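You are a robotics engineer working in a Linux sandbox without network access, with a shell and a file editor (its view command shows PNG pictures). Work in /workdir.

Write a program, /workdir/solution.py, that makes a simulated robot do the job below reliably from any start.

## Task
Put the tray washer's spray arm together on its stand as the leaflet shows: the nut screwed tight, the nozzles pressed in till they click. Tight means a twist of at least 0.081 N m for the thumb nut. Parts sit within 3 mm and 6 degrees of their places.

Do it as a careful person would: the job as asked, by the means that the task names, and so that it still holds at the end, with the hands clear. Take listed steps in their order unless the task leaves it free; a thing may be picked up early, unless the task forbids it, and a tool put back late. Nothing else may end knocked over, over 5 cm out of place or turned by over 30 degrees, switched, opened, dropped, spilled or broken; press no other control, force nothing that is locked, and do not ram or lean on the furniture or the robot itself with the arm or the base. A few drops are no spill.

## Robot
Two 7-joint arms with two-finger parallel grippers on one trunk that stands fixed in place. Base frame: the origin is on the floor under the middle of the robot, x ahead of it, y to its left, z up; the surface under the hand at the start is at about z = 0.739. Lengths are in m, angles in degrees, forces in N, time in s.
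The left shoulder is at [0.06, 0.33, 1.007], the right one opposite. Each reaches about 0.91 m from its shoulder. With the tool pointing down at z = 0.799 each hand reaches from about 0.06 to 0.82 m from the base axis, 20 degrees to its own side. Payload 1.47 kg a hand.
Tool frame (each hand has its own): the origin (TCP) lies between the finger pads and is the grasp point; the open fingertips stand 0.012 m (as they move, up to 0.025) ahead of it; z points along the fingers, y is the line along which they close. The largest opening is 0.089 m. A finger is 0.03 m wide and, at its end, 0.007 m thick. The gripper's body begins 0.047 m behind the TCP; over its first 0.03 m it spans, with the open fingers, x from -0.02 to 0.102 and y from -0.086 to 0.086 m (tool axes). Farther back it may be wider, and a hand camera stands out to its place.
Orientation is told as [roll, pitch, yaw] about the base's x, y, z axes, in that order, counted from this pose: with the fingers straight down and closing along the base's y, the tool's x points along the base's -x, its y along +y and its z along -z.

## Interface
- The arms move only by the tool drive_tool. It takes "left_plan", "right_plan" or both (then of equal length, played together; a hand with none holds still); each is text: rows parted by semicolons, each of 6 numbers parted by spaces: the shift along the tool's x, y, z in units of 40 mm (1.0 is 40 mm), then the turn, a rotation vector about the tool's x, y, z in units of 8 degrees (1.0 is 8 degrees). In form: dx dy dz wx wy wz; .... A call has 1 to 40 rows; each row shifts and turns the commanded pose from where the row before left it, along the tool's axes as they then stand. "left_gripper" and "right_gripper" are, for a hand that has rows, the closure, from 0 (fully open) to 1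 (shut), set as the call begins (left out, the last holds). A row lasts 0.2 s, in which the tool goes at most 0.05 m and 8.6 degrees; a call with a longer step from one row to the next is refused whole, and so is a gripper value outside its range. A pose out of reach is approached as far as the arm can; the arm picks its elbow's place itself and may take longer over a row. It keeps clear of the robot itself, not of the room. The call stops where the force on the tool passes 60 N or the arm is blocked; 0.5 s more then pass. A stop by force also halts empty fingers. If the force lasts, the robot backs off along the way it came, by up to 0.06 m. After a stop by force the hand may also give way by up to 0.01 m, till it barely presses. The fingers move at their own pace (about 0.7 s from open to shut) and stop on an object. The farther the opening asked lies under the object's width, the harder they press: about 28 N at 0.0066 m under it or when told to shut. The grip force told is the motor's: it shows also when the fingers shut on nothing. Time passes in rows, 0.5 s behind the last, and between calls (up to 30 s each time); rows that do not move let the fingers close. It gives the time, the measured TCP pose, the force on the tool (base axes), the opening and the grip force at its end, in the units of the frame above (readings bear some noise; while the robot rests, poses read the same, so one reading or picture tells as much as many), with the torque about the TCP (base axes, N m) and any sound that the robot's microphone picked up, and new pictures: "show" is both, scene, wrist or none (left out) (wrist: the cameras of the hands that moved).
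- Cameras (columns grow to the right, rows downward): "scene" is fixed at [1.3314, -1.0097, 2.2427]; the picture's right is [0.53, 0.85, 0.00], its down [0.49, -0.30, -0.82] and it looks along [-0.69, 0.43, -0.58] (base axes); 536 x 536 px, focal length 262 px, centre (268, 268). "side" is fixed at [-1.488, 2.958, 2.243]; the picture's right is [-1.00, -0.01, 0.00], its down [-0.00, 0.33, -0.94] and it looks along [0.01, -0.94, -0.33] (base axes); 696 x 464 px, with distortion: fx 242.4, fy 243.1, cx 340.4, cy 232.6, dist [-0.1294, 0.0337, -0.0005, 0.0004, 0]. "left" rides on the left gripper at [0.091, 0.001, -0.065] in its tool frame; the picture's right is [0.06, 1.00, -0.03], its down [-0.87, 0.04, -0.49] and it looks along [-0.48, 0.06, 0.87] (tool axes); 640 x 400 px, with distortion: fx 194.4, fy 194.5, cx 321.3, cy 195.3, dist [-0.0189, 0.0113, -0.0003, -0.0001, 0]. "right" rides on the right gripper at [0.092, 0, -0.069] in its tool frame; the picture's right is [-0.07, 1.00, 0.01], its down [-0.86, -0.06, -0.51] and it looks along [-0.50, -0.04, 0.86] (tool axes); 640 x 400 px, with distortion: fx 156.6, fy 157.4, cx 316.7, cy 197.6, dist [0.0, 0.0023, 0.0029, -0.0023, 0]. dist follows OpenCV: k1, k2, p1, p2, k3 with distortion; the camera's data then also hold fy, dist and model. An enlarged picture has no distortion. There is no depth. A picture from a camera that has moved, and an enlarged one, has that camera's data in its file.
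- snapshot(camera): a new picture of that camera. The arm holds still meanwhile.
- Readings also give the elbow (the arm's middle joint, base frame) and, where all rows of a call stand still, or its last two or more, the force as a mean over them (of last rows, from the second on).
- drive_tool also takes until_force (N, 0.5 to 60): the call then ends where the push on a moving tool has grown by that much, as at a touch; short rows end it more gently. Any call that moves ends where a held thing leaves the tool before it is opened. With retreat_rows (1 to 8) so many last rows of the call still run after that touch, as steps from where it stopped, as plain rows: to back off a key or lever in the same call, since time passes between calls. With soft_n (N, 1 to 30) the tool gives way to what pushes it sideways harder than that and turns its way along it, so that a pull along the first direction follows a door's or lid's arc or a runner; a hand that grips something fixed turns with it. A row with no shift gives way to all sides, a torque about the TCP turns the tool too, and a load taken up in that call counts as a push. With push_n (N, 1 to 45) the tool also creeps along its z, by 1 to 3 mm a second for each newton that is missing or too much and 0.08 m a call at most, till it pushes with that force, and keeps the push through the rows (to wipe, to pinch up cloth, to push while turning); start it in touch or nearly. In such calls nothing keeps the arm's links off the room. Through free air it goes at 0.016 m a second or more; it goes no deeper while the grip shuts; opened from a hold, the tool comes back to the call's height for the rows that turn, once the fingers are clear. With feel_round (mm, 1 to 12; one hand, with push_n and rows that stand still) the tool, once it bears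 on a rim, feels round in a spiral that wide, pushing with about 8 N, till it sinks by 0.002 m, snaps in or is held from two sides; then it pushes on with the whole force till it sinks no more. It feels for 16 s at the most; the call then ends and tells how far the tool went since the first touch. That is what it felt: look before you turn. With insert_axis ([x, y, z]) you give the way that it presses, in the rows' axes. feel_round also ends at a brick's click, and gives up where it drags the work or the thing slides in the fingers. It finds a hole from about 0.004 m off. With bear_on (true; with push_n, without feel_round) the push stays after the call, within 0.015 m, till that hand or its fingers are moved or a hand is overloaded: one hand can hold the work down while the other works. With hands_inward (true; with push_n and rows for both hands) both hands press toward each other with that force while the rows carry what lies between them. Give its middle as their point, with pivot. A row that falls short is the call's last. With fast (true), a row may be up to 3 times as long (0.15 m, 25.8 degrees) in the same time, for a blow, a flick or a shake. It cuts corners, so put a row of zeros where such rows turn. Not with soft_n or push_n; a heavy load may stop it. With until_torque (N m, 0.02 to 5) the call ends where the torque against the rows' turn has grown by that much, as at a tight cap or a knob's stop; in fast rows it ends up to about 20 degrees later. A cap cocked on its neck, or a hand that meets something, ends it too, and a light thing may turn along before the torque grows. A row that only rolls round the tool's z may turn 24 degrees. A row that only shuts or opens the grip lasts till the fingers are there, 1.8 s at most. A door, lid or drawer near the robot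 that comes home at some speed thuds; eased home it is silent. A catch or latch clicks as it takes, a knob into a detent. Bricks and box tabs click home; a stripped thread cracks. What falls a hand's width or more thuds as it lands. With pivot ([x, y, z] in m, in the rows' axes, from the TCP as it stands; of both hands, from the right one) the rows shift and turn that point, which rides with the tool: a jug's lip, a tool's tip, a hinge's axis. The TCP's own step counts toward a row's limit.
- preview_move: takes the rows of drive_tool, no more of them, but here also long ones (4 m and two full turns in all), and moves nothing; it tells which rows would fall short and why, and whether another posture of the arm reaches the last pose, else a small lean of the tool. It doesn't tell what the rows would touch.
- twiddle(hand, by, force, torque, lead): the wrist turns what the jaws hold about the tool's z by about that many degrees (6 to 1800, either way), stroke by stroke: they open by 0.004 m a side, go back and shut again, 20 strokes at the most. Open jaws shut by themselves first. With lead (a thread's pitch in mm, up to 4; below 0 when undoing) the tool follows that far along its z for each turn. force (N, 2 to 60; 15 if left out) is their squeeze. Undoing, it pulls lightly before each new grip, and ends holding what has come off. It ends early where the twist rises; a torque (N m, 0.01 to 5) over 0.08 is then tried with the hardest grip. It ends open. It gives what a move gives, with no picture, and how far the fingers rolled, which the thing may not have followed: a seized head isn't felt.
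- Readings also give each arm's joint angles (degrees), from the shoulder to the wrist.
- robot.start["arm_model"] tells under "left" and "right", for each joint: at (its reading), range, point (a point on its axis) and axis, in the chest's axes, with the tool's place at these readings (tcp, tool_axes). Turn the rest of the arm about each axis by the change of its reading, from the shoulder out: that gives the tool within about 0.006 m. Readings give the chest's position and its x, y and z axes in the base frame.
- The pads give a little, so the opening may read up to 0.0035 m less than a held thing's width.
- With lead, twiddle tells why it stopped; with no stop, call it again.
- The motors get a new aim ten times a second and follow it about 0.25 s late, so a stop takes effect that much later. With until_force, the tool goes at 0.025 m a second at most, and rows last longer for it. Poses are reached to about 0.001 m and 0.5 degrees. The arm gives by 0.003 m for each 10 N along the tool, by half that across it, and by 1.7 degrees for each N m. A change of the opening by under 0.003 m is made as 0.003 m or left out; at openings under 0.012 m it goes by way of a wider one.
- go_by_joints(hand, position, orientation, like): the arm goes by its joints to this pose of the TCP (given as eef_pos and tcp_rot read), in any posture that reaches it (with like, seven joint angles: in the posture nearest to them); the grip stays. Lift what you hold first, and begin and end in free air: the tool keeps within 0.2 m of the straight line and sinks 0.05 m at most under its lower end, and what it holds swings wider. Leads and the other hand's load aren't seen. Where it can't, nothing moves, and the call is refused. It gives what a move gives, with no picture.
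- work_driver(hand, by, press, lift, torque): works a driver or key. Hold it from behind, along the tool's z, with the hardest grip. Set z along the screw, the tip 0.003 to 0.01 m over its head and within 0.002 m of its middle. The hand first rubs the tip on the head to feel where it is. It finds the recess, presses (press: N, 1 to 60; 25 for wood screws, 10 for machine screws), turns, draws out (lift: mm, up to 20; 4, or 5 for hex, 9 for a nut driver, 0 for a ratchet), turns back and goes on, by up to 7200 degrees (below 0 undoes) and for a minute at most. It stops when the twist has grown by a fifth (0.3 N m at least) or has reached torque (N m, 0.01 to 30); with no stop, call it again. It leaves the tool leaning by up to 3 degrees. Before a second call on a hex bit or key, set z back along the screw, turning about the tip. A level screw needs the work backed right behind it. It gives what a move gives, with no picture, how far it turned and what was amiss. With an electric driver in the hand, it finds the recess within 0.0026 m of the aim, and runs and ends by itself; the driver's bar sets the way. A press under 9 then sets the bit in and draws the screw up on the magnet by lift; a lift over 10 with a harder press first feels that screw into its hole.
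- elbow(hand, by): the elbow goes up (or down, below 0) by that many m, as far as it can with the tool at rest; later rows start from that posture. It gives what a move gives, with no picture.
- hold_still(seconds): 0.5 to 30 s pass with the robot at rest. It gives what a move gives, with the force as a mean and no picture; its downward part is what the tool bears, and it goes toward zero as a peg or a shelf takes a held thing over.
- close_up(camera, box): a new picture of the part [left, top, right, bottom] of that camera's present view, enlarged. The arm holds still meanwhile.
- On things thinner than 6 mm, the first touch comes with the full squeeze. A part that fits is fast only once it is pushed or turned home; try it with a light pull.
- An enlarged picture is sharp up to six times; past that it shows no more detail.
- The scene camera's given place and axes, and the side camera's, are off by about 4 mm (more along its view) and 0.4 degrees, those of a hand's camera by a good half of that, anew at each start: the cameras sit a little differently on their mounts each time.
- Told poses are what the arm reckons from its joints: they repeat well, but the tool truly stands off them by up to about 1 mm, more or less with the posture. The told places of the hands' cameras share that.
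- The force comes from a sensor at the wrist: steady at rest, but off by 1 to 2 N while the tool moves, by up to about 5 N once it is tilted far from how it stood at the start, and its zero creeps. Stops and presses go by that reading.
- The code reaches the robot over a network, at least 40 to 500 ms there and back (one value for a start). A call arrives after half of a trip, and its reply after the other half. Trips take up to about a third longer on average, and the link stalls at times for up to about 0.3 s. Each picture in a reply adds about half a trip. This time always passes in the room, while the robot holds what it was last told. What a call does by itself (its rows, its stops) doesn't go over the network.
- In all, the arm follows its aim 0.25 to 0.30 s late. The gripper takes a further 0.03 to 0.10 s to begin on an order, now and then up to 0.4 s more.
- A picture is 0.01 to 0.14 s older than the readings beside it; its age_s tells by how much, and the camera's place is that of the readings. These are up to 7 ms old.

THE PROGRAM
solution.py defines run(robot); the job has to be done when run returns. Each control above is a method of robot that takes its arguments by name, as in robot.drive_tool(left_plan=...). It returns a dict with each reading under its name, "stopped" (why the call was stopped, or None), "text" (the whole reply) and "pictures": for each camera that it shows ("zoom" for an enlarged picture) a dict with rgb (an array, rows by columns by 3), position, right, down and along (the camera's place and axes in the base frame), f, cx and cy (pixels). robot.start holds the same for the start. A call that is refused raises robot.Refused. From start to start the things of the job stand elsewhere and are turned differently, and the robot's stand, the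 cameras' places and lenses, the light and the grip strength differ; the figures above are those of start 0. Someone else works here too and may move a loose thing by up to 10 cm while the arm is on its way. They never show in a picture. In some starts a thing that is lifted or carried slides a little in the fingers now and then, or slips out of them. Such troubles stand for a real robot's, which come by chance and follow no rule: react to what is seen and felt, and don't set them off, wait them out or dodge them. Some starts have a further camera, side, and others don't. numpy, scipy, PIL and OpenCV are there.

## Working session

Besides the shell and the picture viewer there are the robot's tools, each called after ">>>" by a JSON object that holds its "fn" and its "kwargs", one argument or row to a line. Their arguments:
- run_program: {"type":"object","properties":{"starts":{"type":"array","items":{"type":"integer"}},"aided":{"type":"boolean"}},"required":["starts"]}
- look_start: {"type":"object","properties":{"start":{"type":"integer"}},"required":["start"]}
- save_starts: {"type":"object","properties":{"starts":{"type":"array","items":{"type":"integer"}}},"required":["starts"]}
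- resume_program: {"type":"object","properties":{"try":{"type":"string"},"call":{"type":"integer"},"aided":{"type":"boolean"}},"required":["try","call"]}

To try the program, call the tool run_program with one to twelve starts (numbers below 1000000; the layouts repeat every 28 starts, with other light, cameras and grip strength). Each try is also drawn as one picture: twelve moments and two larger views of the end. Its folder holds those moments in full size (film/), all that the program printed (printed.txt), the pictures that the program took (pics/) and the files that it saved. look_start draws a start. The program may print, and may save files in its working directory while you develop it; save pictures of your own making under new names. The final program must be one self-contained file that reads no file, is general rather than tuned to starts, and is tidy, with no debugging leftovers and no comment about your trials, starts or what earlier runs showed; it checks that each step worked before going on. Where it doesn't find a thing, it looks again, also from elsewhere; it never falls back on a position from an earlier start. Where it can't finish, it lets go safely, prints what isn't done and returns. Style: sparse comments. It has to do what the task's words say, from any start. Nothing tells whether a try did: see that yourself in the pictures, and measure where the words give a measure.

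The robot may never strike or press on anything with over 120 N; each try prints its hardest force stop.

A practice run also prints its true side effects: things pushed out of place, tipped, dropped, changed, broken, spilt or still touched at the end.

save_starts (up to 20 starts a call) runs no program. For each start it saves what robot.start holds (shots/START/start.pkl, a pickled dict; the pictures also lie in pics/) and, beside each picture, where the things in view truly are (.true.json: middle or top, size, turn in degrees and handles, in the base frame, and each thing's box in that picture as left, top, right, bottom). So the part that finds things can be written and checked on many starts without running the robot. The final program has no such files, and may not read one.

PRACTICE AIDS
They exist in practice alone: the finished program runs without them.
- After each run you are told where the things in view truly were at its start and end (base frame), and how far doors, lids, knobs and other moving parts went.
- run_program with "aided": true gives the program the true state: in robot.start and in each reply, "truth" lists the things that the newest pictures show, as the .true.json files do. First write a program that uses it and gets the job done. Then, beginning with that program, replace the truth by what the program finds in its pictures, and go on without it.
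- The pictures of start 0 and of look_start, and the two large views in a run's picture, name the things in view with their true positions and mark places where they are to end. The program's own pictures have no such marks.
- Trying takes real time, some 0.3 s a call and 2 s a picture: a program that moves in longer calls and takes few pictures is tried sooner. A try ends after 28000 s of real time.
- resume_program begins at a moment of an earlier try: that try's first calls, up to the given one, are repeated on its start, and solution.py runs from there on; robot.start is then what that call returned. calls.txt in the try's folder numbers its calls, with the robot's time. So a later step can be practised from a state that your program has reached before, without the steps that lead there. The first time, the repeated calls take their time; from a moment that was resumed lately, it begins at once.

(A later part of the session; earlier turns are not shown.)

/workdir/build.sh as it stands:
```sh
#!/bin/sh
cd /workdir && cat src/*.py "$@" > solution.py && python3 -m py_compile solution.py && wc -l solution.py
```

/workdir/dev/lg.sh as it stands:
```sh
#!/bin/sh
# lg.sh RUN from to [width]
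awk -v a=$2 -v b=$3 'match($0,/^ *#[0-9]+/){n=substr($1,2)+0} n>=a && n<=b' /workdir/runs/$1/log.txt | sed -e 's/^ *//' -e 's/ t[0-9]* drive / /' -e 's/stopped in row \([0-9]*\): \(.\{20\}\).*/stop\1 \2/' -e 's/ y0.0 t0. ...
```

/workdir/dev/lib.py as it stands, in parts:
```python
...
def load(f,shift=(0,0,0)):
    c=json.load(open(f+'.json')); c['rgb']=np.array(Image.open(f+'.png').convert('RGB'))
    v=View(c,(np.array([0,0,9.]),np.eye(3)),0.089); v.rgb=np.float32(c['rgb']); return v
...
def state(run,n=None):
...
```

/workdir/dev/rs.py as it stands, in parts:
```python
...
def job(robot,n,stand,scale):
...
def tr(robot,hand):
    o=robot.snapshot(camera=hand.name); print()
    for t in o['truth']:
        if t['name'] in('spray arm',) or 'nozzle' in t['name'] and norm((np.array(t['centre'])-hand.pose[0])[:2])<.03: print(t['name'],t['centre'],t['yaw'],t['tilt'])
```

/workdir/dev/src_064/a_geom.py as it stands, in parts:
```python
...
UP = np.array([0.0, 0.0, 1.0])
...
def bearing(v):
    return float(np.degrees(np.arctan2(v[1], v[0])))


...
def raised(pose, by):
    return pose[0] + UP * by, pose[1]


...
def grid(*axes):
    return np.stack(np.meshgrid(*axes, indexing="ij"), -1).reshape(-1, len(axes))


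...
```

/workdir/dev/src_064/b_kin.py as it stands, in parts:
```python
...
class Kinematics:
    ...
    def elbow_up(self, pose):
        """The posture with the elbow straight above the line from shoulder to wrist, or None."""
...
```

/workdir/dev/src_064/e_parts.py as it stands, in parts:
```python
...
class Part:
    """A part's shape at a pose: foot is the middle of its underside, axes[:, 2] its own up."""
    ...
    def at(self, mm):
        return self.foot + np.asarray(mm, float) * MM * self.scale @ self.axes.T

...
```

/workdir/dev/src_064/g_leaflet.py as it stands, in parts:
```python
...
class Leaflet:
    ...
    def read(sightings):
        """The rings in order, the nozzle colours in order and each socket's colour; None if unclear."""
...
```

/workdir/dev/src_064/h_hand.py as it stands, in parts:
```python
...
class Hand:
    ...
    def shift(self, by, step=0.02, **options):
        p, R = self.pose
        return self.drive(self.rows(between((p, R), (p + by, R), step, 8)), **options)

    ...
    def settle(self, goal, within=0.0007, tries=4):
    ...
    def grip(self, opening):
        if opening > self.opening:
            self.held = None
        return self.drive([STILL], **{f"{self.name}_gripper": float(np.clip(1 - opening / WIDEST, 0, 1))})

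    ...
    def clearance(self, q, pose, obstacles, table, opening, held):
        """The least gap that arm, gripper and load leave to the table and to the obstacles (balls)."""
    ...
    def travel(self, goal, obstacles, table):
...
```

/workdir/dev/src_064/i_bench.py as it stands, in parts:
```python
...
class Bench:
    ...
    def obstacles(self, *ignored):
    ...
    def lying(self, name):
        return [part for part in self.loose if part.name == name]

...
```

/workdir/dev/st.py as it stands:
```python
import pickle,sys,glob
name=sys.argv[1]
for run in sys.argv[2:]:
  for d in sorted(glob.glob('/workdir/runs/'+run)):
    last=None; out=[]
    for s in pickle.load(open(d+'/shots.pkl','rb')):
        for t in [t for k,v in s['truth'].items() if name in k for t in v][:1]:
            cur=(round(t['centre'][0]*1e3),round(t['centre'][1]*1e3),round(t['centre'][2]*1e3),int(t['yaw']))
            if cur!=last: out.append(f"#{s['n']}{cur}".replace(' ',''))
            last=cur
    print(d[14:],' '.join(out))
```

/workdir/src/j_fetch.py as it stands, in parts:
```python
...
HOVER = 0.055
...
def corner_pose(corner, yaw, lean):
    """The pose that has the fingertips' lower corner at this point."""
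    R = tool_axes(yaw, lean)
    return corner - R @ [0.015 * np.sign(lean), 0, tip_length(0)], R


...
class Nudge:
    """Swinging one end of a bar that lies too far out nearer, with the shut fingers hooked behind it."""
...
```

>>> {"fn": "run_program", "kwargs": {
  "starts": [224,227,230,231,232,234,235,240,249,251],
  "aided": true
}}

```text
start 224: the program ran to its end; ended at 1390 s after 1025 calls; force stops 0; side effects: none; picture: runs/065_start224/film.png
truly, at the start (base frame, m): spindle stand middle [0.709, 0.075, 0.787], turned -90.0 degrees; black bearing ring middle [0.878, 0.375, 0.744], turned -89.0 degrees; yellow bearing ring middle [0.766, 0.298, 0.744], turned -95.0 degrees; spray arm middle [0.523, 0.222, 0.749], turned -81.0 degrees; red nozzle middle [0.557, -0.27, 0.759], turned 68.0 degrees; blue nozzle middle [0.545, -0.172, 0.759], turned 56.0 degrees; blue nozzle middle [0.604, -0.215, 0.759], turned 38.0 degrees; blue nozzle middle [0.598, -0.166, 0.759], turned 164.0 degrees; blue nozzle middle [0.551, -0.221, 0.759], turned -100.0 degrees; red nozzle middle [0.61, -0.263, 0.759], turned -74.0 degrees; thumb nut middle [0.75, -0.086, 0.747], turned -99.0 degrees; nozzle holder middle [0.578, -0.218, 0.748], turned -83.0 degrees
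truly, at the end (base frame, m): spindle stand middle [0.77, 0.133, 0.787], turned -89.0 degrees; yellow bearing ring middle [0.77, 0.132, 0.816], turned -175.0 degrees; spray arm middle [0.77, 0.133, 0.802], turned -79.0 degrees; red nozzle middle [0.797, -0.007, 0.814], turned 105.0 degrees; blue nozzle middle [0.779, 0.086, 0.814], turned 89.0 degrees; blue nozzle middle [0.761, 0.179, 0.814], turned 27.0 degrees; blue nozzle middle [0.752, 0.225, 0.814], turned -156.0 degrees; blue nozzle middle [0.788, 0.04, 0.814], turned 178.0 degrees; red nozzle middle [0.743, 0.272, 0.813], turned -6.0 degrees; thumb nut middle [0.77, 0.133, 0.83], turned -83.0 degrees
#243 the blue nozzle has left the fingers
#340 the blue nozzle has left the fingers
#473 the fingers missed the blue nozzle
#612 the fingers missed the blue nozzle
#759 the red nozzle has left the fingers
The spray arm is assembled.

start 227: the program ran to its end; ended at 1088 s after 690 calls; force stops 0; side effects: none; picture: runs/065_start227/film.png
truly, at the start (base frame, m): spindle stand middle [0.717, -0.049, 0.788], turned -69.0 degrees; black bearing ring middle [0.705, 0.153, 0.744], turned -84.0 degrees; yellow bearing ring middle [0.71, -0.235, 0.744], turned -61.0 degrees; spray arm middle [0.483, 0.135, 0.748], turned -89.0 degrees; red nozzle middle [0.588, -0.198, 0.759], turned 164.0 degrees; blue nozzle middle [0.557, -0.264, 0.759], turned 73.0 degrees; blue nozzle middle [0.607, -0.244, 0.759], turned 131.0 degrees; blue nozzle middle [0.569, -0.151, 0.759], turned -171.0 degrees; blue nozzle middle [0.519, -0.171, 0.759], turned 24.0 degrees; red nozzle middle [0.538, -0.218, 0.759], turned 72.0 degrees; thumb nut middle [0.684, 0.241, 0.746], turned -61.0 degrees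; nozzle holder middle [0.563, -0.208, 0.747], turned -68.0 degrees
truly, at the end (base frame, m): spindle stand middle [0.718, -0.049, 0.788], turned -69.0 degrees; black bearing ring middle [0.718, -0.049, 0.787], turned -88.0 degrees; yellow bearing ring middle [0.718, -0.049, 0.817], turned -47.0 degrees; spray arm middle [0.718, -0.048, 0.802], turned 119.0 degrees; red nozzle middle [0.789, -0.175, 0.815], turned 134.0 degrees; blue nozzle middle [0.765, -0.133, 0.815], turned 118.0 degrees; blue nozzle middle [0.695, -0.006, 0.815], turned 115.0 degrees; blue nozzle middle [0.671, 0.036, 0.815], turned -46.0 degrees; blue nozzle middle [0.742, -0.091, 0.815], turned 54.0 degrees; red nozzle middle [0.647, 0.078, 0.815], turned 112.0 degrees; thumb nut middle [0.718, -0.049, 0.831], turned 51.0 degrees
#256 the blue nozzle has left the fingers
#542 the red nozzle has left the fingers
The spray arm is assembled.

start 230: the program ran to its end; ended at 1123 s after 852 calls; force stops 0; side effects: none; picture: runs/065_start230/film.png
truly, at the start (base frame, m): spindle stand middle [0.572, -0.068, 0.792], turned 88.0 degrees; yellow bearing ring middle [0.596, -0.183, 0.748], turned -32.0 degrees; black bearing ring middle [0.501, -0.302, 0.748], turned 75.0 degrees; spray arm middle [0.874, -0.127, 0.753], turned 103.0 degrees; red nozzle middle [0.609, 0.128, 0.763], turned 88.0 degrees; blue nozzle middle [0.665, 0.177, 0.763], turned 137.0 degrees; blue nozzle middle [0.662, 0.076, 0.763], turned 37.0 degrees; blue nozzle middle [0.607, 0.078, 0.763], turned 133.0 degrees; blue nozzle middle [0.663, 0.126, 0.763], turned -50.0 degrees; red nozzle middle [0.611, 0.179, 0.763], turned -137.0 degrees; thumb nut middle [0.503, 0.205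, 0.75], turned 99.0 degrees; leaflet middle [0.392, -0.084, 0.872], turned 95.0 degrees; descaling basin middle [0.369, 0.421, 0.784], turned 131.0 degrees; nozzle holder middle [0.636, 0.127, 0.751], turned 88.0 degrees
truly, at the end (base frame, m): spindle stand middle [0.572, -0.069, 0.792], turned 88.0 degrees; yellow bearing ring middle [0.573, -0.069, 0.792], turned -17.0 degrees; black bearing ring middle [0.572, -0.069, 0.822], turned 87.0 degrees; spray arm middle [0.573, -0.068, 0.807], turned 108.0 degrees; red nozzle middle [0.529, 0.07, 0.82], turned -178.0 degrees; blue nozzle middle [0.558, -0.022, 0.82], turned 61.0 degrees; blue nozzle middle [0.587, -0.115, 0.82], turned 57.0 degrees; blue nozzle middle [0.602, -0.161, 0.819], turned 168.0 degrees; blue nozzle middle [0.543, 0.024, 0.82], turned 169.0 degrees; red nozzle middle [0.616, -0.207, 0.819], turned -89.0 degrees; thumb nut middle [0.572, -0.069, 0.836], turned 145.0 degrees; descaling basin middle [0.369, 0.421, 0.784], turned 131.0 degrees; citric acid box middle [0.314, -0.521, 0.768], turned 80.0 degrees
#84 the bar could not be drawn nearer
#84 no hand reaches a place to look from
#346 the blue nozzle has left the fingers
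#626 the red nozzle has left the fingers
The spray arm is assembled.

start 231: the program ran to its end; ended at 1009 s after 729 calls; force stops 0; side effects: none; picture: runs/065_start231/film.png
truly, at the start (base frame, m): spindle stand middle [0.588, -0.028, 0.783], turned 127.0 degrees; yellow bearing ring middle [0.677, -0.267, 0.739], turned 55.0 degrees; black bearing ring middle [0.604, -0.312, 0.739], turned 82.0 degrees; spray arm middle [0.855, -0.169, 0.744], turned 57.0 degrees; red nozzle middle [0.688, 0.173, 0.754], turned 16.0 degrees; blue nozzle middle [0.658, 0.242, 0.754], turned -135.0 degrees; blue nozzle middle [0.679, 0.288, 0.754], turned -26.0 degrees; blue nozzle middle [0.638, 0.196, 0.754], turned -141.0 degrees; blue nozzle middle [0.708, 0.22, 0.754], turned -120.0 degrees; red nozzle middle [0.729, 0.266, 0.754], turned -62.0 degrees; thumb nut middle [0.55, 0.23, 0.741], turned 102.0 degrees; leaflet middle [0.337, 0.002, 0.863], turned 89.0 degrees; nozzle holder middle [0.683, 0.231, 0.742], turned 66.0 degrees; descaling basin middle [0.31, 0.479, 0.778], turned 121.0 degrees
truly, at the end (base frame, m): spindle stand middle [0.589, -0.028, 0.783], turned 126.0 degrees; yellow bearing ring middle [0.588, -0.028, 0.783], turned 35.0 degrees; black bearing ring middle [0.588, -0.028, 0.813], turned 59.0 degrees; spray arm middle [0.589, -0.029, 0.798], turned 49.0 degrees; red nozzle middle [0.493, -0.138, 0.811], turned 5.0 degrees; blue nozzle middle [0.653, 0.044, 0.811], turned 5.0 degrees; blue nozzle middle [0.557, -0.065, 0.811], turned -35.0 degrees; blue nozzle middle [0.621, 0.008, 0.811], turned -153.0 degrees; blue nozzle middle [0.525, -0.102, 0.811], turned 65.0 degrees; red nozzle middle [0.685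, 0.081, 0.811], turned 54.0 degrees; thumb nut middle [0.589, -0.028, 0.827], turned 137.0 degrees; citric acid box middle [0.363, -0.439, 0.759], turned 79.0 degrees; descaling basin middle [0.31, 0.479, 0.778], turned 121.0 degrees
#309 the blue nozzle has left the fingers
#447 the blue nozzle has left the fingers
#563 the red nozzle has left the fingers
The spray arm is assembled.

start 232: the program ran to its end; ended at 1296 s after 956 calls; force stops 0; side effects: none; picture: runs/065_start232/film.png
truly, at the start (base frame, m): spindle stand middle [0.642, 0.012, 0.798], turned 91.0 degrees; yellow bearing ring middle [0.594, -0.153, 0.753], turned 108.0 degrees; black bearing ring middle [0.628, -0.383, 0.753], turned 75.0 degrees; spray arm middle [0.845, -0.172, 0.757], turned 102.0 degrees; red nozzle middle [0.704, 0.278, 0.768], turned 59.0 degrees; blue nozzle middle [0.75, 0.247, 0.768], turned -37.0 degrees; blue nozzle middle [0.675, 0.235, 0.768], turned -133.0 degrees; blue nozzle middle [0.693, 0.161, 0.768], turned 59.0 degrees; blue nozzle middle [0.647, 0.192, 0.768], turned 57.0 degrees; red nozzle middle [0.721, 0.204, 0.768], turned -19.0 degrees; thumb nut middle [0.599, 0.24, 0.755], turned 65.0 degrees; leaflet middle [0.417, 0.089, 0.87], turned 79.0 degrees; descaling basin middle [0.409, 0.462, 0.792], turned 134.0 degrees; citric acid box middle [0.29, -0.413, 0.772], turned 97.0 degrees
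truly, at the end (base frame, m): spindle stand middle [0.642, 0.012, 0.798], turned 91.0 degrees; yellow bearing ring middle [0.642, 0.012, 0.797], turned 126.0 degrees; black bearing ring middle [0.642, 0.012, 0.828], turned 164.0 degrees; spray arm middle [0.642, 0.011, 0.813], turned 102.0 degrees; red nozzle middle [0.612, 0.157, 0.825], turned 25.0 degrees; blue nozzle middle [0.652, -0.037, 0.826], turned 5.0 degrees; blue nozzle middle [0.632, 0.06, 0.826], turned -78.0 degrees; blue nozzle middle [0.622, 0.108, 0.826], turned 175.0 degrees; blue nozzle middle [0.662, -0.086, 0.826], turned -7.0 degrees; red nozzle middle [0.671, -0.134, 0.826], turned 7.0 degrees; thumb nut middle [0.642, 0.012, 0.842], turned 158.0 degrees; descaling basin middle [0.409, 0.462, 0.792], turned 134.0 degrees; citric acid box middle [0.29, -0.413, 0.772], turned 97.0 degrees
#241 the blue nozzle has left the fingers
#326 the blue nozzle has left the fingers
#662 the blue nozzle has left the fingers
The spray arm is assembled.

start 234: the program ran to its end; ended at 254 s after 153 calls; force stops 0; side effects: none; picture: runs/065_start234/film.png
truly, at the start (base frame, m): spindle stand middle [0.629, -0.024, 0.785], turned 76.0 degrees; yellow bearing ring middle [0.673, -0.18, 0.743], turned 94.0 degrees; black bearing ring middle [0.639, -0.285, 0.743], turned 79.0 degrees; spray arm middle [0.825, -0.151, 0.747], turned 86.0 degrees; red nozzle middle [0.702, 0.174, 0.757], turned -174.0 degrees; blue nozzle middle [0.753, 0.224, 0.757], turned -126.0 degrees; blue nozzle middle [0.701, 0.223, 0.757], turned 92.0 degrees; blue nozzle middle [0.704, 0.126, 0.757], turned 27.0 degrees; blue nozzle middle [0.754, 0.176, 0.757], turned -55.0 degrees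; red nozzle middle [0.756, 0.127, 0.757], turned 63.0 degrees; thumb nut middle [0.566, 0.1, 0.745], turned 116.0 degrees; leaflet middle [0.429, -0.118, 0.868], turned 93.0 degrees; citric acid box middle [0.382, -0.435, 0.801], turned 46.0 degrees; descaling basin middle [0.337, 0.392, 0.779], turned 129.0 degrees
truly, at the end (base frame, m): spindle stand middle [0.629, -0.024, 0.785], turned 76.0 degrees; yellow bearing ring middle [0.63, -0.025, 0.785], turned 100.0 degrees; black bearing ring middle [0.639, -0.285, 0.743], turned 79.0 degrees; spray arm middle [0.902, -0.16, 0.747], turned 87.0 degrees; red nozzle middle [0.702, 0.174, 0.757], turned -174.0 degrees; blue nozzle middle [0.753, 0.224, 0.757], turned -126.0 degrees; blue nozzle middle [0.701, 0.223, 0.757], turned 92.0 degrees; blue nozzle middle [0.704, 0.126, 0.757], turned 27.0 degrees; blue nozzle middle [0.754, 0.176, 0.757], turned -55.0 degrees; red nozzle middle [0.756, 0.127, 0.757], turned 63.0 degrees; thumb nut middle [0.566, 0.1, 0.745], turned 116.0 degrees; citric acid box middle [0.382, -0.435, 0.801], turned 46.0 degrees; descaling basin middle [0.337, 0.392, 0.779], turned 129.0 degrees
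#128 no hand can take the bar
#133 no hand can take the bar
#136 no hand can take the bar
#139 no hand can take the bar
#142 no hand can take the bar
#145 no hand can take the bar
#148 no hand can take the bar
#151 no hand can take the bar
Stopped: no hand can take the bar. Not done: putting on the bar, putting on the black ring, putting on the green nut, screwing the nut tight, pressing in a blue nozzle, pressing in a blue nozzle, pressing in a blue nozzle, pressing in a blue nozzle, pressing in a red nozzle, pressing in a red nozzle, trying the nut once more.

start 235: the program ran to its end; ended at 785 s after 508 calls; force stops 0; side effects: wj nozzle1 was dropped, not set down; picture: runs/065_start235/film.png
truly, at the start (base frame, m): spindle stand middle [0.618, -0.047, 0.795], turned 91.0 degrees; yellow bearing ring middle [0.596, -0.472, 0.753], turned 104.0 degrees; black bearing ring middle [0.644, -0.233, 0.753], turned 50.0 degrees; spray arm middle [0.739, -0.311, 0.757], turned 92.0 degrees; red nozzle middle [0.679, 0.149, 0.767], turned -85.0 degrees; blue nozzle middle [0.728, 0.134, 0.767], turned -9.0 degrees; blue nozzle middle [0.706, 0.241, 0.767], turned 74.0 degrees; blue nozzle middle [0.692, 0.195, 0.767], turned -115.0 degrees; blue nozzle middle [0.742, 0.18, 0.767], turned -179.0 degrees; red nozzle middle [0.755, 0.226, 0.767], turned 74.0 degrees; thumb nut middle [0.556, 0.126, 0.755], turned 50.0 degrees; leaflet middle [0.408, -0.038, 0.873], turned 89.0 degrees; descaling basin middle [0.42, 0.371, 0.789], turned 68.0 degrees
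truly, at the end (base frame, m): spindle stand middle [0.619, -0.047, 0.795], turned 91.0 degrees; yellow bearing ring middle [0.619, -0.047, 0.794], turned 152.0 degrees; black bearing ring middle [0.618, -0.047, 0.823], turned 62.0 degrees; spray arm middle [0.618, -0.046, 0.809], turned -121.0 degrees; red nozzle middle [0.679, 0.149, 0.767], turned -85.0 degrees; blue nozzle middle [0.651, 0.002, 0.831], turned -4.0 degrees; blue nozzle middle [0.594, -0.085, 0.821], turned 59.0 degrees; blue nozzle middle [0.692, 0.195, 0.767], turned -115.0 degrees; blue nozzle middle [0.742, 0.18, 0.767], turned -179.0 degrees; thumb nut middle [0.619, -0.047, 0.836], turned -121.0 degrees; citric acid box middle [0.345, -0.588, 0.772], turned 56.0 degrees; descaling basin middle [0.42, 0.371, 0.789], turned 68.0 degrees
#138 the green nut has left the fingers
#402 the blue nozzle has left the fingers
#425 no hand can take the blue nozzle
#438 no hand can take the blue nozzle
#451 no hand can take the blue nozzle
#467 no hand can take the blue nozzle
#480 no hand can take the blue nozzle
#493 no hand can take the blue nozzle
#506 no hand can take the blue nozzle
Stopped: no hand can take the blue nozzle. Not done: pressing in a blue nozzle, pressing in a blue nozzle, pressing in a blue nozzle, pressing in a red nozzle, pressing in a red nozzle, trying the nut once more.

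start 240: the program ran to its end; ended at 1684 s after 1024 calls; force stops 0; side effects: none; picture: runs/065_start240/film.png
truly, at the start (base frame, m): spindle stand middle [0.739, 0.03, 0.786], turned -93.0 degrees; yellow bearing ring middle [0.753, 0.309, 0.742], turned -105.0 degrees; black bearing ring middle [0.699, -0.26, 0.742], turned -118.0 degrees; spray arm middle [0.537, 0.162, 0.746], turned -111.0 degrees; red nozzle middle [0.597, -0.266, 0.757], turned -162.0 degrees; blue nozzle middle [0.598, -0.152, 0.757], turned 179.0 degrees; blue nozzle middle [0.621, -0.222, 0.757], turned -14.0 degrees; blue nozzle middle [0.645, -0.178, 0.757], turned 152.0 degrees; blue nozzle middle [0.55, -0.24, 0.757], turned 115.0 degrees; red nozzle middle [0.574, -0.196, 0.757], turned -78.0 degrees; thumb nut middle [0.77, 0.238, 0.744], turned -89.0 degrees; nozzle holder middle [0.597, -0.209, 0.745], turned -119.0 degrees
truly, at the end (base frame, m): spindle stand middle [0.742, 0.027, 0.786], turned -96.0 degrees; yellow bearing ring middle [0.742, 0.027, 0.785], turned -49.0 degrees; black bearing ring middle [0.742, 0.027, 0.815], turned 15.0 degrees; spray arm middle [0.741, 0.026, 0.8], turned -63.0 degrees; red nozzle middle [0.808, -0.102, 0.813], turned 151.0 degrees; blue nozzle middle [0.763, -0.016, 0.813], turned -105.0 degrees; blue nozzle middle [0.786, -0.059, 0.813], turned -59.0 degrees; blue nozzle middle [0.719, 0.069, 0.813], turned 119.0 degrees; blue nozzle middle [0.697, 0.112, 0.813], turned 56.0 degrees; red nozzle middle [0.675, 0.155, 0.813], turned -111.0 degrees; thumb nut middle [0.742, 0.027, 0.829], turned 76.0 degrees
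#137 the green nut has left the fingers
#385 the nut is not screwed home
#492 the blue nozzle has left the fingers
#691 the blue nozzle has left the fingers
The spray arm is assembled.

start 249: the simulator could not run this start; take another

start 251: the program ran to its end; ended at 893 s after 678 calls; force stops 0; side effects: none; picture: runs/065_start251/film.png
truly, at the start (base frame, m): spindle stand middle [0.687, -0.005, 0.797], turned -83.0 degrees; black bearing ring middle [0.792, 0.299, 0.753], turned -119.0 degrees; yellow bearing ring middle [0.731, 0.197, 0.753], turned -126.0 degrees; spray arm middle [0.614, 0.309, 0.758], turned -94.0 degrees; red nozzle middle [0.643, -0.2, 0.768], turned 174.0 degrees; blue nozzle middle [0.552, -0.131, 0.768], turned 171.0 degrees; blue nozzle middle [0.622, -0.154, 0.768], turned -26.0 degrees; blue nozzle middle [0.601, -0.108, 0.768], turned 88.0 degrees; blue nozzle middle [0.573, -0.176, 0.768], turned 64.0 degrees; red nozzle middle [0.594, -0.222, 0.768], turned 170.0 degrees; thumb nut middle [0.76, -0.182, 0.756], turned -109.0 degrees; nozzle holder middle [0.597, -0.165, 0.757], turned -66.0 degrees
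truly, at the end (base frame, m): spindle stand middle [0.687, -0.005, 0.797], turned -83.0 degrees; black bearing ring middle [0.688, -0.006, 0.796], turned -144.0 degrees; yellow bearing ring middle [0.688, -0.006, 0.826], turned -41.0 degrees; spray arm middle [0.688, -0.006, 0.812], turned 131.0 degrees; red nozzle middle [0.783, -0.114, 0.824], turned 94.0 degrees; blue nozzle middle [0.656, 0.03, 0.824], turned 120.0 degrees; blue nozzle middle [0.751, -0.078, 0.824], turned 2.0 degrees; blue nozzle middle [0.624, 0.066, 0.824], turned 99.0 degrees; blue nozzle middle [0.719, -0.042, 0.824], turned 62.0 degrees; red nozzle middle [0.592, 0.103, 0.824], turned 166.0 degrees; thumb nut middle [0.687, -0.005, 0.84], turned 109.0 degrees
#386 the blue nozzle has left the fingers
The spray arm is assembled.
```

```bash
cd /workdir; python3 dev/st.py arm '065_start234' | cut -c1-300; sh dev/lg.sh 065_start234 76 128 140 | grep -vE "^fit|hold|go_and_look" | head -48; sh dev/lg.sh 065_start235 402 426 150 | grep -vE "hold|go_and_look|^fit" | head -30
```

```text
065_start234 #8(825,-151,747,86) #85(902,-160,747,87)
#76 t111 go_by r  p[845.8 -287.7 832.3] r[0 25 -177] F[0.7 0.1 -0.9] w0.0 T-0.02 
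> confirm right <bar [824 -149 747.2] y85.5 t0.0 err[-1 2 0.2] tt0>
#78 snapshot r
= confirm <bar [825.3 -151.6 747.2] y86.3 t0.0 err[0.3 -0.6 0.2] tt0> 
#79 r  p[849.5 -290.8 803.1] r[0 25 -177] F[0.3 0.3 0] w0.0 T-0.01 
#80 r until_force=6 p[848.4 -289.9 775.8] r[0 25 -177] F[0.4 0 -0.4] w0.0 T0.0 
#81 r gripper=1 p[848.2 -289.9 775.7] r[0 25 -177] F[0.3 0.1 -0.6] w0.0 T0.0 
#82 r until_force=12 p[740.7 -269.8 775.5] r[0 10 -174] F[0.2 0 0] w0.0 T0.0 
#83 r gripper=1 p[740.9 -270.1 775.6] r[0 10 -174] F[0.2 -0.1 0.1] w0.0 T0.02 
#84 r  p[741.1 -269.2 830.4] r[0 10 -174] F[0.1 0.1 0.3] w0.0 T0.0 
> confirm right <bar [770.7 -137.2 747.2] y64.3 t0.0>
#85 snapshot r
> look_round right <bar [770.7 -137.2 747.2] y64.3 t0.0>
#86 snapshot r
> take_stock (.) . (bar)
> search bar 0
#87 l gripper=0 p[519.9 550 1120.2] r[0 0 -155] F[0.5 0.1 0.6] w88.8 T-0.01 
#88 r gripper=0 p[741.1 -269.5 830.2] r[0 10 -174] F[0.1 0.2 0] w88.8 T0.0 
> survey 0
#89 t132 go_by l  p[500 229.5 1150.2] r[-0 10 5] F[0.5 0.2 0.5] w88.8 T-0.01 
#91 snapshot l
#92 t135 go_by l  p[500 229.9 1150.4] r[-0 -20 5] F[0.4 0.1 0.4] w88.8 T0.0 
#94 snapshot l
#95 close_up l
#96 t141 go_by l  p[500.1 230.2 1150] r[-0 -10 -180] F[0.4 0 0.4] w88.8 T-0.01 
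#98 snapshot l
#99 t145 go_by l  p[499.7 229.9 1150.4] r[-0 -10 -120] F[0 0.1 0.1] w88.8 T-0.01 
#101 snapshot l
#102 t150 go_by r  p[499.4 -230.3 1151] r[-0 10 -5] F[-0.6 0 0.4] w88.8 T-0.01 
#104 snapshot r
#105 t154 go_by r  p[499.6 -230 1149.6] r[-0 -20 -5] F[0.2 0 -0.5] w88.8 T0.01 
#107 snapshot r
#108 close_up r
#109 t160 go_by r  p[500 -229.8 1150.4] r[-0 -10 180] F[-0.2 -0.1 0.4] w88.8 T-0.01 
#111 snapshot r
#112 t163 go_by r  p[499.8 -229.6 1149.8] r[0 -10 120] F[0.5 0 0.2] w88.8 T0.01 
#114 snapshot r
= survey (10) 
> take_stock (10) . (bar)
> plan_slide <bar [902 -158 747.2] y87.0 t0.0 err[0 2 0.2] tt0> (8) inf .
> really_there <bar [902 -158 747.2] y87.0 t0.0 err[0 2 0.2] tt0>
#115 t170 go_by l  p[519.9 550.1 1120.1] r[0 0 -155] F[0.3 0.3 0.4] w88.8 T0.0 
#117 t174 go_by r  p[877.9 -223.4 841.6] r[0 45 160] F[0.2 0.2 -1.2] w88.8 T-0.02 
> confirm right <bar [902 -158 747.2] y87.0 t0.0 err[0 2 0.2] tt0>
#119 snapshot r
= confirm <bar [901.9 -159.5 747.2] y86.6 t0.0 err[-0.1 0.5 0.2] tt0> 
= really_there True 
> plan_slide <bar [901.9 -159.5 747.2] y86.6 t0.0 err[-0.1 0.5 0.2] tt0> (8) inf .
#402 l gripper=1 p[647.5 1.1 931.6] r[6 5 -105] F[0.2 0.5 0.5] w0.0 T-0.02 
!! take Trouble('the blue nozzle has left the fingers')
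> back_off 
> press_in blue 47.7 True
> find_bar 
#403 l gripper=0.494 p[647.5 1.1 931.6] r[6 5 -105] F[0.2 0.4 0.1] w45.0 T-0.02 
#404 t626 go_by l  p[619.4 -47.5 925.4] r[-0 0 -100] F[0.1 0.2 0.3] w45.0 T-0.01 
> aim_at_spindle left <bar [619.6 -47.2 808] y58.7 t0.0 err[1.6 -1.2 -1] tt0>
#406 close_up l
= aim_at_spindle <bar [618 -46.3 807.8] y58.7 t0.0 err[-0 -0.3 -1.2] tt0> 
> sight_bar left <bar [618 -46.3 807.8] y58.7 t0.0 err[-0 -0.3 -1.2] tt0>
#407 close_up l
= sight_bar <bar [617.7 -46.4 808] y58.7 t0.0 err[-0.3 -0.4 -1] tt0> 
= find_bar left 
> stands_in <blue [642.2 -6.6 820.1] y58.7 t0.0>
> examine <blue [642.2 -6.6 824.1] y58.7 t0.0>
#408 t629 go_by l  p[642.1 -6.9 922.3] r[-0 0 -100] F[0.1 0 0.3] w45.0 T-0.02 
#410 close_up l
#411 t634 go_by l  p[642.5 -6 921.9] r[0 0 180] F[-0.1 0.2 0.5] w45.0 T-0.02 
#413 close_up l
= examine <blue [651 1 829.5] err[-0 -1 -1.5] tt0> (cpu 3)
= stands_in False (cpu 3)
> insert blue 47.7
> fetch blue .
> plan_bar_turn <bar [618 -46.3 808] y58.7 t0.0 err[-0 -0.3 -1] tt0> .
> really_there <blue [651 1 829.5] err[-0 -1 -1.5] tt0>
#414 t640 go_by l  p[651 1.2 926.1] r[0 -0 -180] F[-0.1 0 0.3] w45.0 T-0.01 
> confirm left <blue [651 1 829.5] err[-0 -1 -1.5] tt0>
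#416 close_up l
= confirm <blue [650.8 1 829.5] err[-0.2 -1 -1.5] tt0> 
```

```bash
cd /workdir && cat src/b_kin.py | sed -n 1,70p; python3 - <<'E'
exec(open('/workdir/dev/lib.py').read())
J=state('065_start234'); bar=J.lying('bar')[0]; h=J.hands[1]; J.berth=0; ob=J.obstacles(bar)
print(J.leaflet.at(grid([0,1],[0,1])), J.leaflet.heel)
for along in(-158,-140):
  n=Nudge(h,bar,along,15); out=[]
  for lean in range(-25,-71,-5):
    o=[]
    for by in (0,HOVER):
        pose=raised(n.pose(n.lead_in,lean),by); q=h.arm.elbow_up(pose)
        o.append('x' if q is None else '%d/e%d'%(h.clearance(q,pose,ob,J.table,0,None)*1e3,np.degrees(q[3])))
    out.append(f'{lean}:'+','.join(o))
  print(along,n.pose(n.lead_in,-45)[0],*out)
E
```

```text
# ---------------------------------------------------------------- arm model

STRETCHED = np.radians(30)
STRAIGHT_WRIST = np.radians(8)
ELBOW_OFFSET = 0.40


class Kinematics:
    def __init__(self, model, chest):
        self.zero = np.radians(model["at"])
        self.limits = np.radians(model["range"])
        self.points = np.array(model["point"] + [model["tcp"]]) + chest
        self.axes = unit(model["axis"])
        self.tool = Rotation.from_matrix(np.array(model["tool_axes"]).T).as_matrix()
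        self.shoulder = self.points[0]
        self.sense = np.sign(self.axes[0][2])

    def forward(self, q):
        """A point on each joint's axis and the TCP, the joints' axes, and the tool's axes."""
        points, axes, R = [self.points[0]], [], np.eye(3)
        for i in range(7):
            axes.append(R @ self.axes[i])
            R = R @ rot(self.axes[i] * (q[i] - self.zero[i]))
            points.append(points[-1] + R @ (self.points[i + 1] - self.points[i]))
        return np.array(points), np.array(axes), R @ self.tool

    def pose(self, q):
        points, _, R = self.forward(q)
        return points[7], R

    def solve(self, q, pose):
        """The posture near q, with the same twist of the upper arm, that reaches the pose; or None."""
        q, joints = np.array(q, float), [0, 1, 3, 4, 5, 6]
        for _ in range(15):
            points, axes, R = self.forward(q)
            error = np.r_[pose[0] - points[7], cv2.Rodrigues(pose[1] @ R.T)[0].ravel()]
            if norm(error) < 3e-4:
                inside = np.minimum(q - self.limits[:, 0], self.limits[:, 1] - q).min() > np.radians(3)
                return q if inside and q[3] > STRETCHED and q[5] > STRAIGHT_WRIST else None
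            J = np.hstack([np.cross(axes, points[7] - points[:7]), axes]).T[:, joints]
            change = J.T @ np.linalg.solve(J @ J.T + 1e-5 * np.eye(6), error)
            q[joints] += change * min(1.0, 0.5 / np.abs(change).max())
        return None

    def elbow_up(self, pose):
        """The posture with the elbow straight above the line from shoulder to wrist, or None."""
        p, R = pose
        out = p - 0.247 * R[:, 2] - self.shoulder
        if norm(out) > 0.73:
            return None
        way = heading(bearing(out))
        lean = np.arctan2(R[:, 2] @ way, -R[2, 2])
        wrist = out - 0.076 * (way * np.cos(lean) + UP * np.sin(lean))
        d = np.clip(norm(wrist), 0.15, 0.64)
        upper, fore = 0.2977, 0.3512
        q2 = np.arctan2(wrist @ way, wrist[2]) - np.arccos((d * d + upper ** 2 - fore ** 2) / (2 * d * upper)) - 0.177
        q4 = np.pi - np.arccos((upper ** 2 + fore ** 2 - d * d) / (2 * upper * fore)) + ELBOW_OFFSET
        q7 = np.radians(wrap(self.sense * (bearing(out) - tool_yaw(pose)) - 180))
        seed = [self.sense * np.radians(bearing(out)), q2, 0, q4, 0, np.pi - q2 - q4 - lean, q7]
        return self.solve(seed, pose)
[[ 0.3857 -0.3305  0.9979]
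 [ 0.5356 -0.3227  0.738 ]
 [ 0.3641  0.0847  0.9979]
 [ 0.5139  0.0925  0.738 ]] [[ 0.3446 -0.3326  0.738 ]
 [ 0.323   0.0825  0.738 ]]
-158 [ 0.9192 -0.3164  0.7763] -25:x,x -30:x,x -35:x,x -40:x,-23/e35 -45:-39/e41,0/e47 -50:x,x -55:x,x -60:x,x -65:x,x -70:x,x
-140 [ 0.9204 -0.2988  0.7763] -25:x,x -30:x,x -35:x,x -40:x,-30/e33 -45:-42/e39,-4/e46 -50:x,x -55:x,x -60:x,x -65:x,x -70:x,x
```

```bash
cd /workdir && cat > /tmp/t.py <<'E'
exec(open('/workdir/dev/lib.py').read())
import inspect
src=open('/workdir/src/b_kin.py').read().replace("q2, 0, q4, 0,","q2, np.radians(SW[0]), q4, 0,"); SW=[0]; exec(src)
J=state('065_start234'); bar=J.lying('bar')[0]; h=J.hands[1]; J.berth=0; ob=J.obstacles(bar)
print(np.degrees(h.arm.limits).round().tolist())
for sw in (-60,-45,-30,-15,15,30,45,60):
  SW[0]=sw
  for along in(-140,):
    n=Nudge(h,bar,along,15); out=[]
    for lean in range(-35,-66,-5):
        o=[]
        for by in (0,HOVER):
            pose=raised(n.pose(n.lead_in,lean),by); q=h.arm.elbow_up(pose)
            o.append('x' if q is None else '%d/e%d/%d/%d'%(h.clearance(q,pose,ob,J.table,0,None)*1e3,*np.degrees(q[3:6])))
        out.append(f'{lean}:'+','.join(o))
    print(sw,*out)
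E
python3 /tmp/t.py
```

```text
[[-175.0, 175.0], [-116.0, 118.0], [-175.0, 175.0], [-3.0, 181.0], [-175.0, 175.0], [-95.0, 178.0], [-175.0, 175.0]]
-60 -35:x,x -40:x,x -45:-33/e31/82/29,-34/e39/82/33 -50:-31/e37/94/24,-31/e45/92/27 -55:-29/e38/105/18,-32/e47/103/22 -60:x,x -65:x,x
-45 -35:x,x -40:x,x -45:-38/e32/66/25,-27/e40/66/27 -50:-36/e37/78/18,-24/e45/77/21 -55:-33/e37/91/13,-26/e46/90/16 -60:x,x -65:x,x
-30 -35:x,x -40:x,x -45:-42/e34/48/21,-18/e42/48/22 -50:-41/e39/61/13,-14/e47/60/15 -55:-38/e38/75/8,-18/e47/74/10 -60:x,x -65:x,x
-15 -35:x,x -40:x,-33/e32/20/30 -45:-42/e37/27/16,-8/e45/26/18 -50:-42/e42/38/8,-3/e50/37/9 -55:x,x -60:x,x -65:x,x
15 -35:x,x -40:x,-31/e32/-20/30 -45:-37/e37/-26/16,-4/e45/-26/18 -50:-28/e42/-37/8,3/e50/-36/9 -55:x,x -60:x,x -65:x,x
30 -35:x,x -40:x,x -45:-28/e34/-48/20,-3/e42/-48/22 -50:-17/e39/-60/13,6/e47/-59/15 -55:-10/e38/-74/8,9/e47/-74/9 -60:x,x -65:x,x
45 -35:x,x -40:x,x -45:-21/e32/-66/25,-2/e40/-66/27 -50:-7/e37/-78/18,11/e45/-77/21 -55:0/e37/-90/13,16/e46/-89/16 -60:x,x -65:x,x
60 -35:x,x -40:x,x -45:-17/e31/-82/29,0/e39/-82/33 -50:0/e37/-93/23,16/e45/-92/27 -55:6/e38/-104/18,25/e47/-103/22 -60:x,x -65:x,x
```

```bash
cd /workdir && cat dev/rs.py; cat > /tmp/t.py <<'E'
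exec(open('/workdir/dev/lib.py').read())
J=state('065_start234'); bar=J.lying('bar')[0]; h=J.hands[1]; J.berth=0; ob=J.obstacles(bar)
for along,side in((-143,0),(-158,9),(-119,9)):
 for ask in (0,15,30):
    out=[]; pt=bar.at([along,side,18.7])
    for lean in range(-25,-61,-5):
        o=[]
        for by in (0,HOVER):
            pose=raised(corner_pose(pt,bearing(pt-h.arm.shoulder)+180+ask,lean),by); q=h.arm.elbow_up(pose)
            o.append('x' if q is None else '%d/e%d'%(h.clearance(q,pose,ob,J.table,0,None)*1e3,np.degrees(q[3])))
        out.append(f'{lean}:'+','.join(o))
    print(along,ask,*out)
E
python3 /tmp/t.py; sh dev/lg.sh 065_start234 126 129 140
```

```text
import pickle as _pk
np.set_printoptions(precision=1,suppress=True)
def job(robot,n,stand,scale):
    class R: start=_pk.load(open(f'/workdir/shots/{n}/start.pkl','rb'))
    J=Job(R); J.rig.robot=robot; J.rig.state.update(robot.start); J.scale=scale; J.stand=Part('stand',stand,scale); J.table=stand[2]
    call=J.rig.call
    def c(control,**k):
        r=call(control,**k); h='left' if 'left_plan' in k else 'right'; S=J.rig.state
        if control=='drive_tool' and J.verbose==1: print('%.1f:%.0f%s%s'%(S[h+'_eef_pos'][2]*1e3,S[h+'_contact_force'][2],'*' if r.get('heard') else '','!' if r['stopped'] else ''),end=' ')
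        if control=='drive_tool' and J.verbose==2: print('t%.1f'%S['time_s'],np.array(S[h+'_eef_pos'])*1e3,S[h+'_tcp_rot'],S[h+'_contact_force'],r.get('heard') or '',(r['stopped'] or '')[:60])
        return r
    J.rig.call=c; J.verbose=1
    return J
def tr(robot,hand):
    o=robot.snapshot(camera=hand.name); print()
    for t in o['truth']:
        if t['name'] in('spray arm',) or 'nozzle' in t['name'] and norm((np.array(t['centre'])-hand.pose[0])[:2])<.03: print(t['name'],t['centre'],t['yaw'],t['tilt'])
-143 0 -25:x,x -30:-37/e31,-7/e34 -35:0/e49,32/e51 -40:15/e58,49/e61 -45:x,x -50:x,x -55:x,x -60:x,x
-143 15 -25:x,x -30:x,x -35:-7/e45,24/e47 -40:9/e54,43/e57 -45:17/e58,52/e62 -50:18/e58,56/e64 -55:x,x -60:x,x
-143 30 -25:x,x -30:x,x -35:x,-12/e31 -40:-10/e43,21/e46 -45:2/e49,36/e53 -50:10/e53,45/e57 -55:14/e55,50/e60 -60:x,53/e62
-158 0 -25:x,x -30:-4/e44,24/e46 -35:19/e56,50/e58 -40:30/e63,64/e66 -45:x,x -50:x,x -55:x,x -60:x,x
-158 15 -25:x,x -30:-12/e40,16/e42 -35:13/e52,45/e55 -40:25/e59,59/e62 -45:30/e62,66/e66 -50:31/e62,65/e67 -55:x,x -60:x,x
-158 30 -25:x,x -30:x,x -35:-7/e42,22/e44 -40:10/e50,42/e53 -45:20/e55,53/e58 -50:26/e58,60/e62 -55:29/e60,64/e64 -60:x,x
-119 0 -25:x,x -30:-14/e40,14/e42 -35:12/e53,44/e55 -40:24/e61,58/e64 -45:x,x -50:x,x -55:x,x -60:x,x
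-119 15 -25:x,x -30:-27/e35,2/e37 -35:5/e50,37/e52 -40:19/e57,53/e60 -45:25/e60,61/e65 -50:26/e61,63/e66 -55:x,x -60:x,x
-119 30 -25:x,x -30:x,x -35:-22/e37,8/e40 -40:0/e48,33/e51 -45:12/e53,45/e56 -50:18/e56,53/e60 -55:22/e58,57/e62 -60:x,x
#126 t191 go_by r  p[877.8 -225.8 841.2] r[-0 45 160] F[0 0 -1.9] w88.8 T0.0 
#127 t0 hold 
= go_and_look right 
> confirm right <bar [901.9 -159.6 747.2] y86.6 t0.0 err[-0.1 0.4 0.2] tt0>
#128 snapshot r
fit <bar [901.9 -159.6 747.2] y86.6 t0.0 err[-0.1 0.4 0.2] tt0> q0.66 
fit <bar [896.3 -253.4 747.2] y86.6 t0.0> q0.30 
fit <bar [899.1 -206.6 747.2] y86.6 t0.0> q0.36 
fit <bar [904.7 -113.1 747.2] y86.6 t0.0> q0.45 
= confirm <bar [901.9 -159.6 747.2] y86.6 t0.0 err[-0.1 0.4 0.2] tt0> 
= really_there True 
!! fetch Trouble('no hand can take the bar')
> back_off 
> thread bar True
> fetch bar .
> plan_slide <bar [901.9 -159.6 747.2] y86.6 t0.0 err[-0.1 0.4 0.2] tt0> (10) inf .
> really_there <bar [901.9 -159.6 747.2] y86.6 t0.0 err[-0.1 0.4 0.2] tt0>
> go_and_look [0.9019 -0.1596 0.7564]
#129 t197 go_by r  p[877.9 -225.8 859.7] r[-0 45 160] F[0 0 -1.6] w88.8 T-0.01 
```

```bash
cd /workdir && python3 - <<'E'
exec(open('/workdir/dev/lib.py').read())
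J=state('065_start234'); pickle.dump(dict(ob=J.obstacles(),table=J.table,scale=J.scale,bar=J.lying('bar')[0].foot,axes=J.lying('bar')[0].axes),open('/workdir/dev/x.pkl','wb'))
E
cat > dev/ex4.py <<'E'

def run(robot):
    D=_pk.load(open('/workdir/dev/x.pkl','rb')); J=job(robot,0,[.629,-.024,D['table']],D['scale']); h=J.hands[1]; J.verbose=2
    h.arm=Kinematics(J.rig.state['arm_model']['right'],np.array(J.rig.state['chest position']))
    bar=Part('bar',D['bar'],D['scale'],D['axes']); pt=bar.at([-119,3,18.7]); y=bearing(pt-h.arm.shoulder)+180
    pose=corner_pose(pt,y,-40); h.grip(0); ob=D['ob']; ob[:,3]-=.01*(ob[:,2]>.85); h.travel(raised(pose,HOVER),ob,J.table); h.settle(raised(pose,.015))
    h.shift(-UP*.02,.002,until_force=3)
    for f in (2,4):
        h.shift(np.array([-.02,0,0]),.003,push_n=f); tr(robot,h)
    h.shift(UP*.05)
E
./build.sh dev/rs.py dev/ex4.py
```

```text
2172 solution.py
```

>>> {"fn": "resume_program", "kwargs": {
  "try": "065_start234",
  "call": 128,
  "aided": true
}}

```text
start 234: the program ran to its end; ended at 210 s after 13 calls; force stops 0; side effects: none; picture: runs/066_start234/film.png
truly, at the start (base frame, m): spindle stand middle [0.629, -0.024, 0.785], turned 76.0 degrees; yellow bearing ring middle [0.673, -0.18, 0.743], turned 94.0 degrees; black bearing ring middle [0.639, -0.285, 0.743], turned 79.0 degrees; spray arm middle [0.825, -0.151, 0.747], turned 86.0 degrees; red nozzle middle [0.702, 0.174, 0.757], turned -174.0 degrees; blue nozzle middle [0.753, 0.224, 0.757], turned -126.0 degrees; blue nozzle middle [0.701, 0.223, 0.757], turned 92.0 degrees; blue nozzle middle [0.704, 0.126, 0.757], turned 27.0 degrees; blue nozzle middle [0.754, 0.176, 0.757], turned -55.0 degrees; red nozzle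 middle [0.756, 0.127, 0.757], turned 63.0 degrees; thumb nut middle [0.566, 0.1, 0.745], turned 116.0 degrees; leaflet middle [0.429, -0.118, 0.868], turned 93.0 degrees; citric acid box middle [0.382, -0.435, 0.801], turned 46.0 degrees; descaling basin middle [0.337, 0.392, 0.779], turned 129.0 degrees
truly, at the end (base frame, m): spindle stand middle [0.629, -0.024, 0.785], turned 76.0 degrees; yellow bearing ring middle [0.63, -0.025, 0.785], turned 100.0 degrees; black bearing ring middle [0.639, -0.285, 0.743], turned 79.0 degrees; spray arm middle [0.888, -0.159, 0.747], turned 82.0 degrees; red nozzle middle [0.702, 0.174, 0.757], turned -174.0 degrees; blue nozzle middle [0.753, 0.224, 0.757], turned -126.0 degrees; blue nozzle middle [0.701, 0.223, 0.757], turned 92.0 degrees; blue nozzle middle [0.704, 0.126, 0.757], turned 27.0 degrees; blue nozzle middle [0.754, 0.176, 0.757], turned -55.0 degrees; red nozzle middle [0.756, 0.127, 0.757], turned 63.0 degrees; thumb nut middle [0.566, 0.1, 0.745], turned 116.0 degrees; descaling basin middle [0.337, 0.392, 0.779], turned 129.0 degrees; leaflet middle [0.429, -0.118, 0.868], turned 93.0 degrees
t194.2 [ 877.7 -225.6  841.4] [-0.2, 44.8, 159.9] [-0.1, 0.1, -1.9]  
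t198.8 [ 888.  -276.8  799.7] [-0.1, 39.8, -176.3] [0.6, 0.3, -0.6]  
t199.8 [ 887.  -276.4  801.4] [0.1, 40.2, -176.5] [0.9, 0.6, -0.7]  
t200.7 [ 887.1 -277.5  800. ] [0.2, 40.2, -176.5] [0.6, 0.1, -0.7]  
t201.6 [ 887.9 -276.3  800.1] [0.2, 40.2, -175.9] [0.6, 0.1, -0.8]  
t204.5 [ 888.  -276.2  784.3] [0.2, 40.2, -175.9] [1.4, 0.4, 0.0]  stopped in row 11 (right hand): the force on the tool change
t206.5 [ 874.8 -275.7  784.3] [0.1, 40.8, -176.0] [3.3, 0.7, 3.9]  

spray arm [0.897, -0.159, 0.747] 85.0 0
t208.8 [ 862.1 -275.1  784.4] [0.1, 41.5, -176.0] [4.3, 0.7, 8.7]  

spray arm [0.889, -0.159, 0.747] 83.0 0
t210.4 [ 858.6 -276.   821.3] [-0.4, 39.9, -176.4] [0.9, -0.2, -0.5]
```

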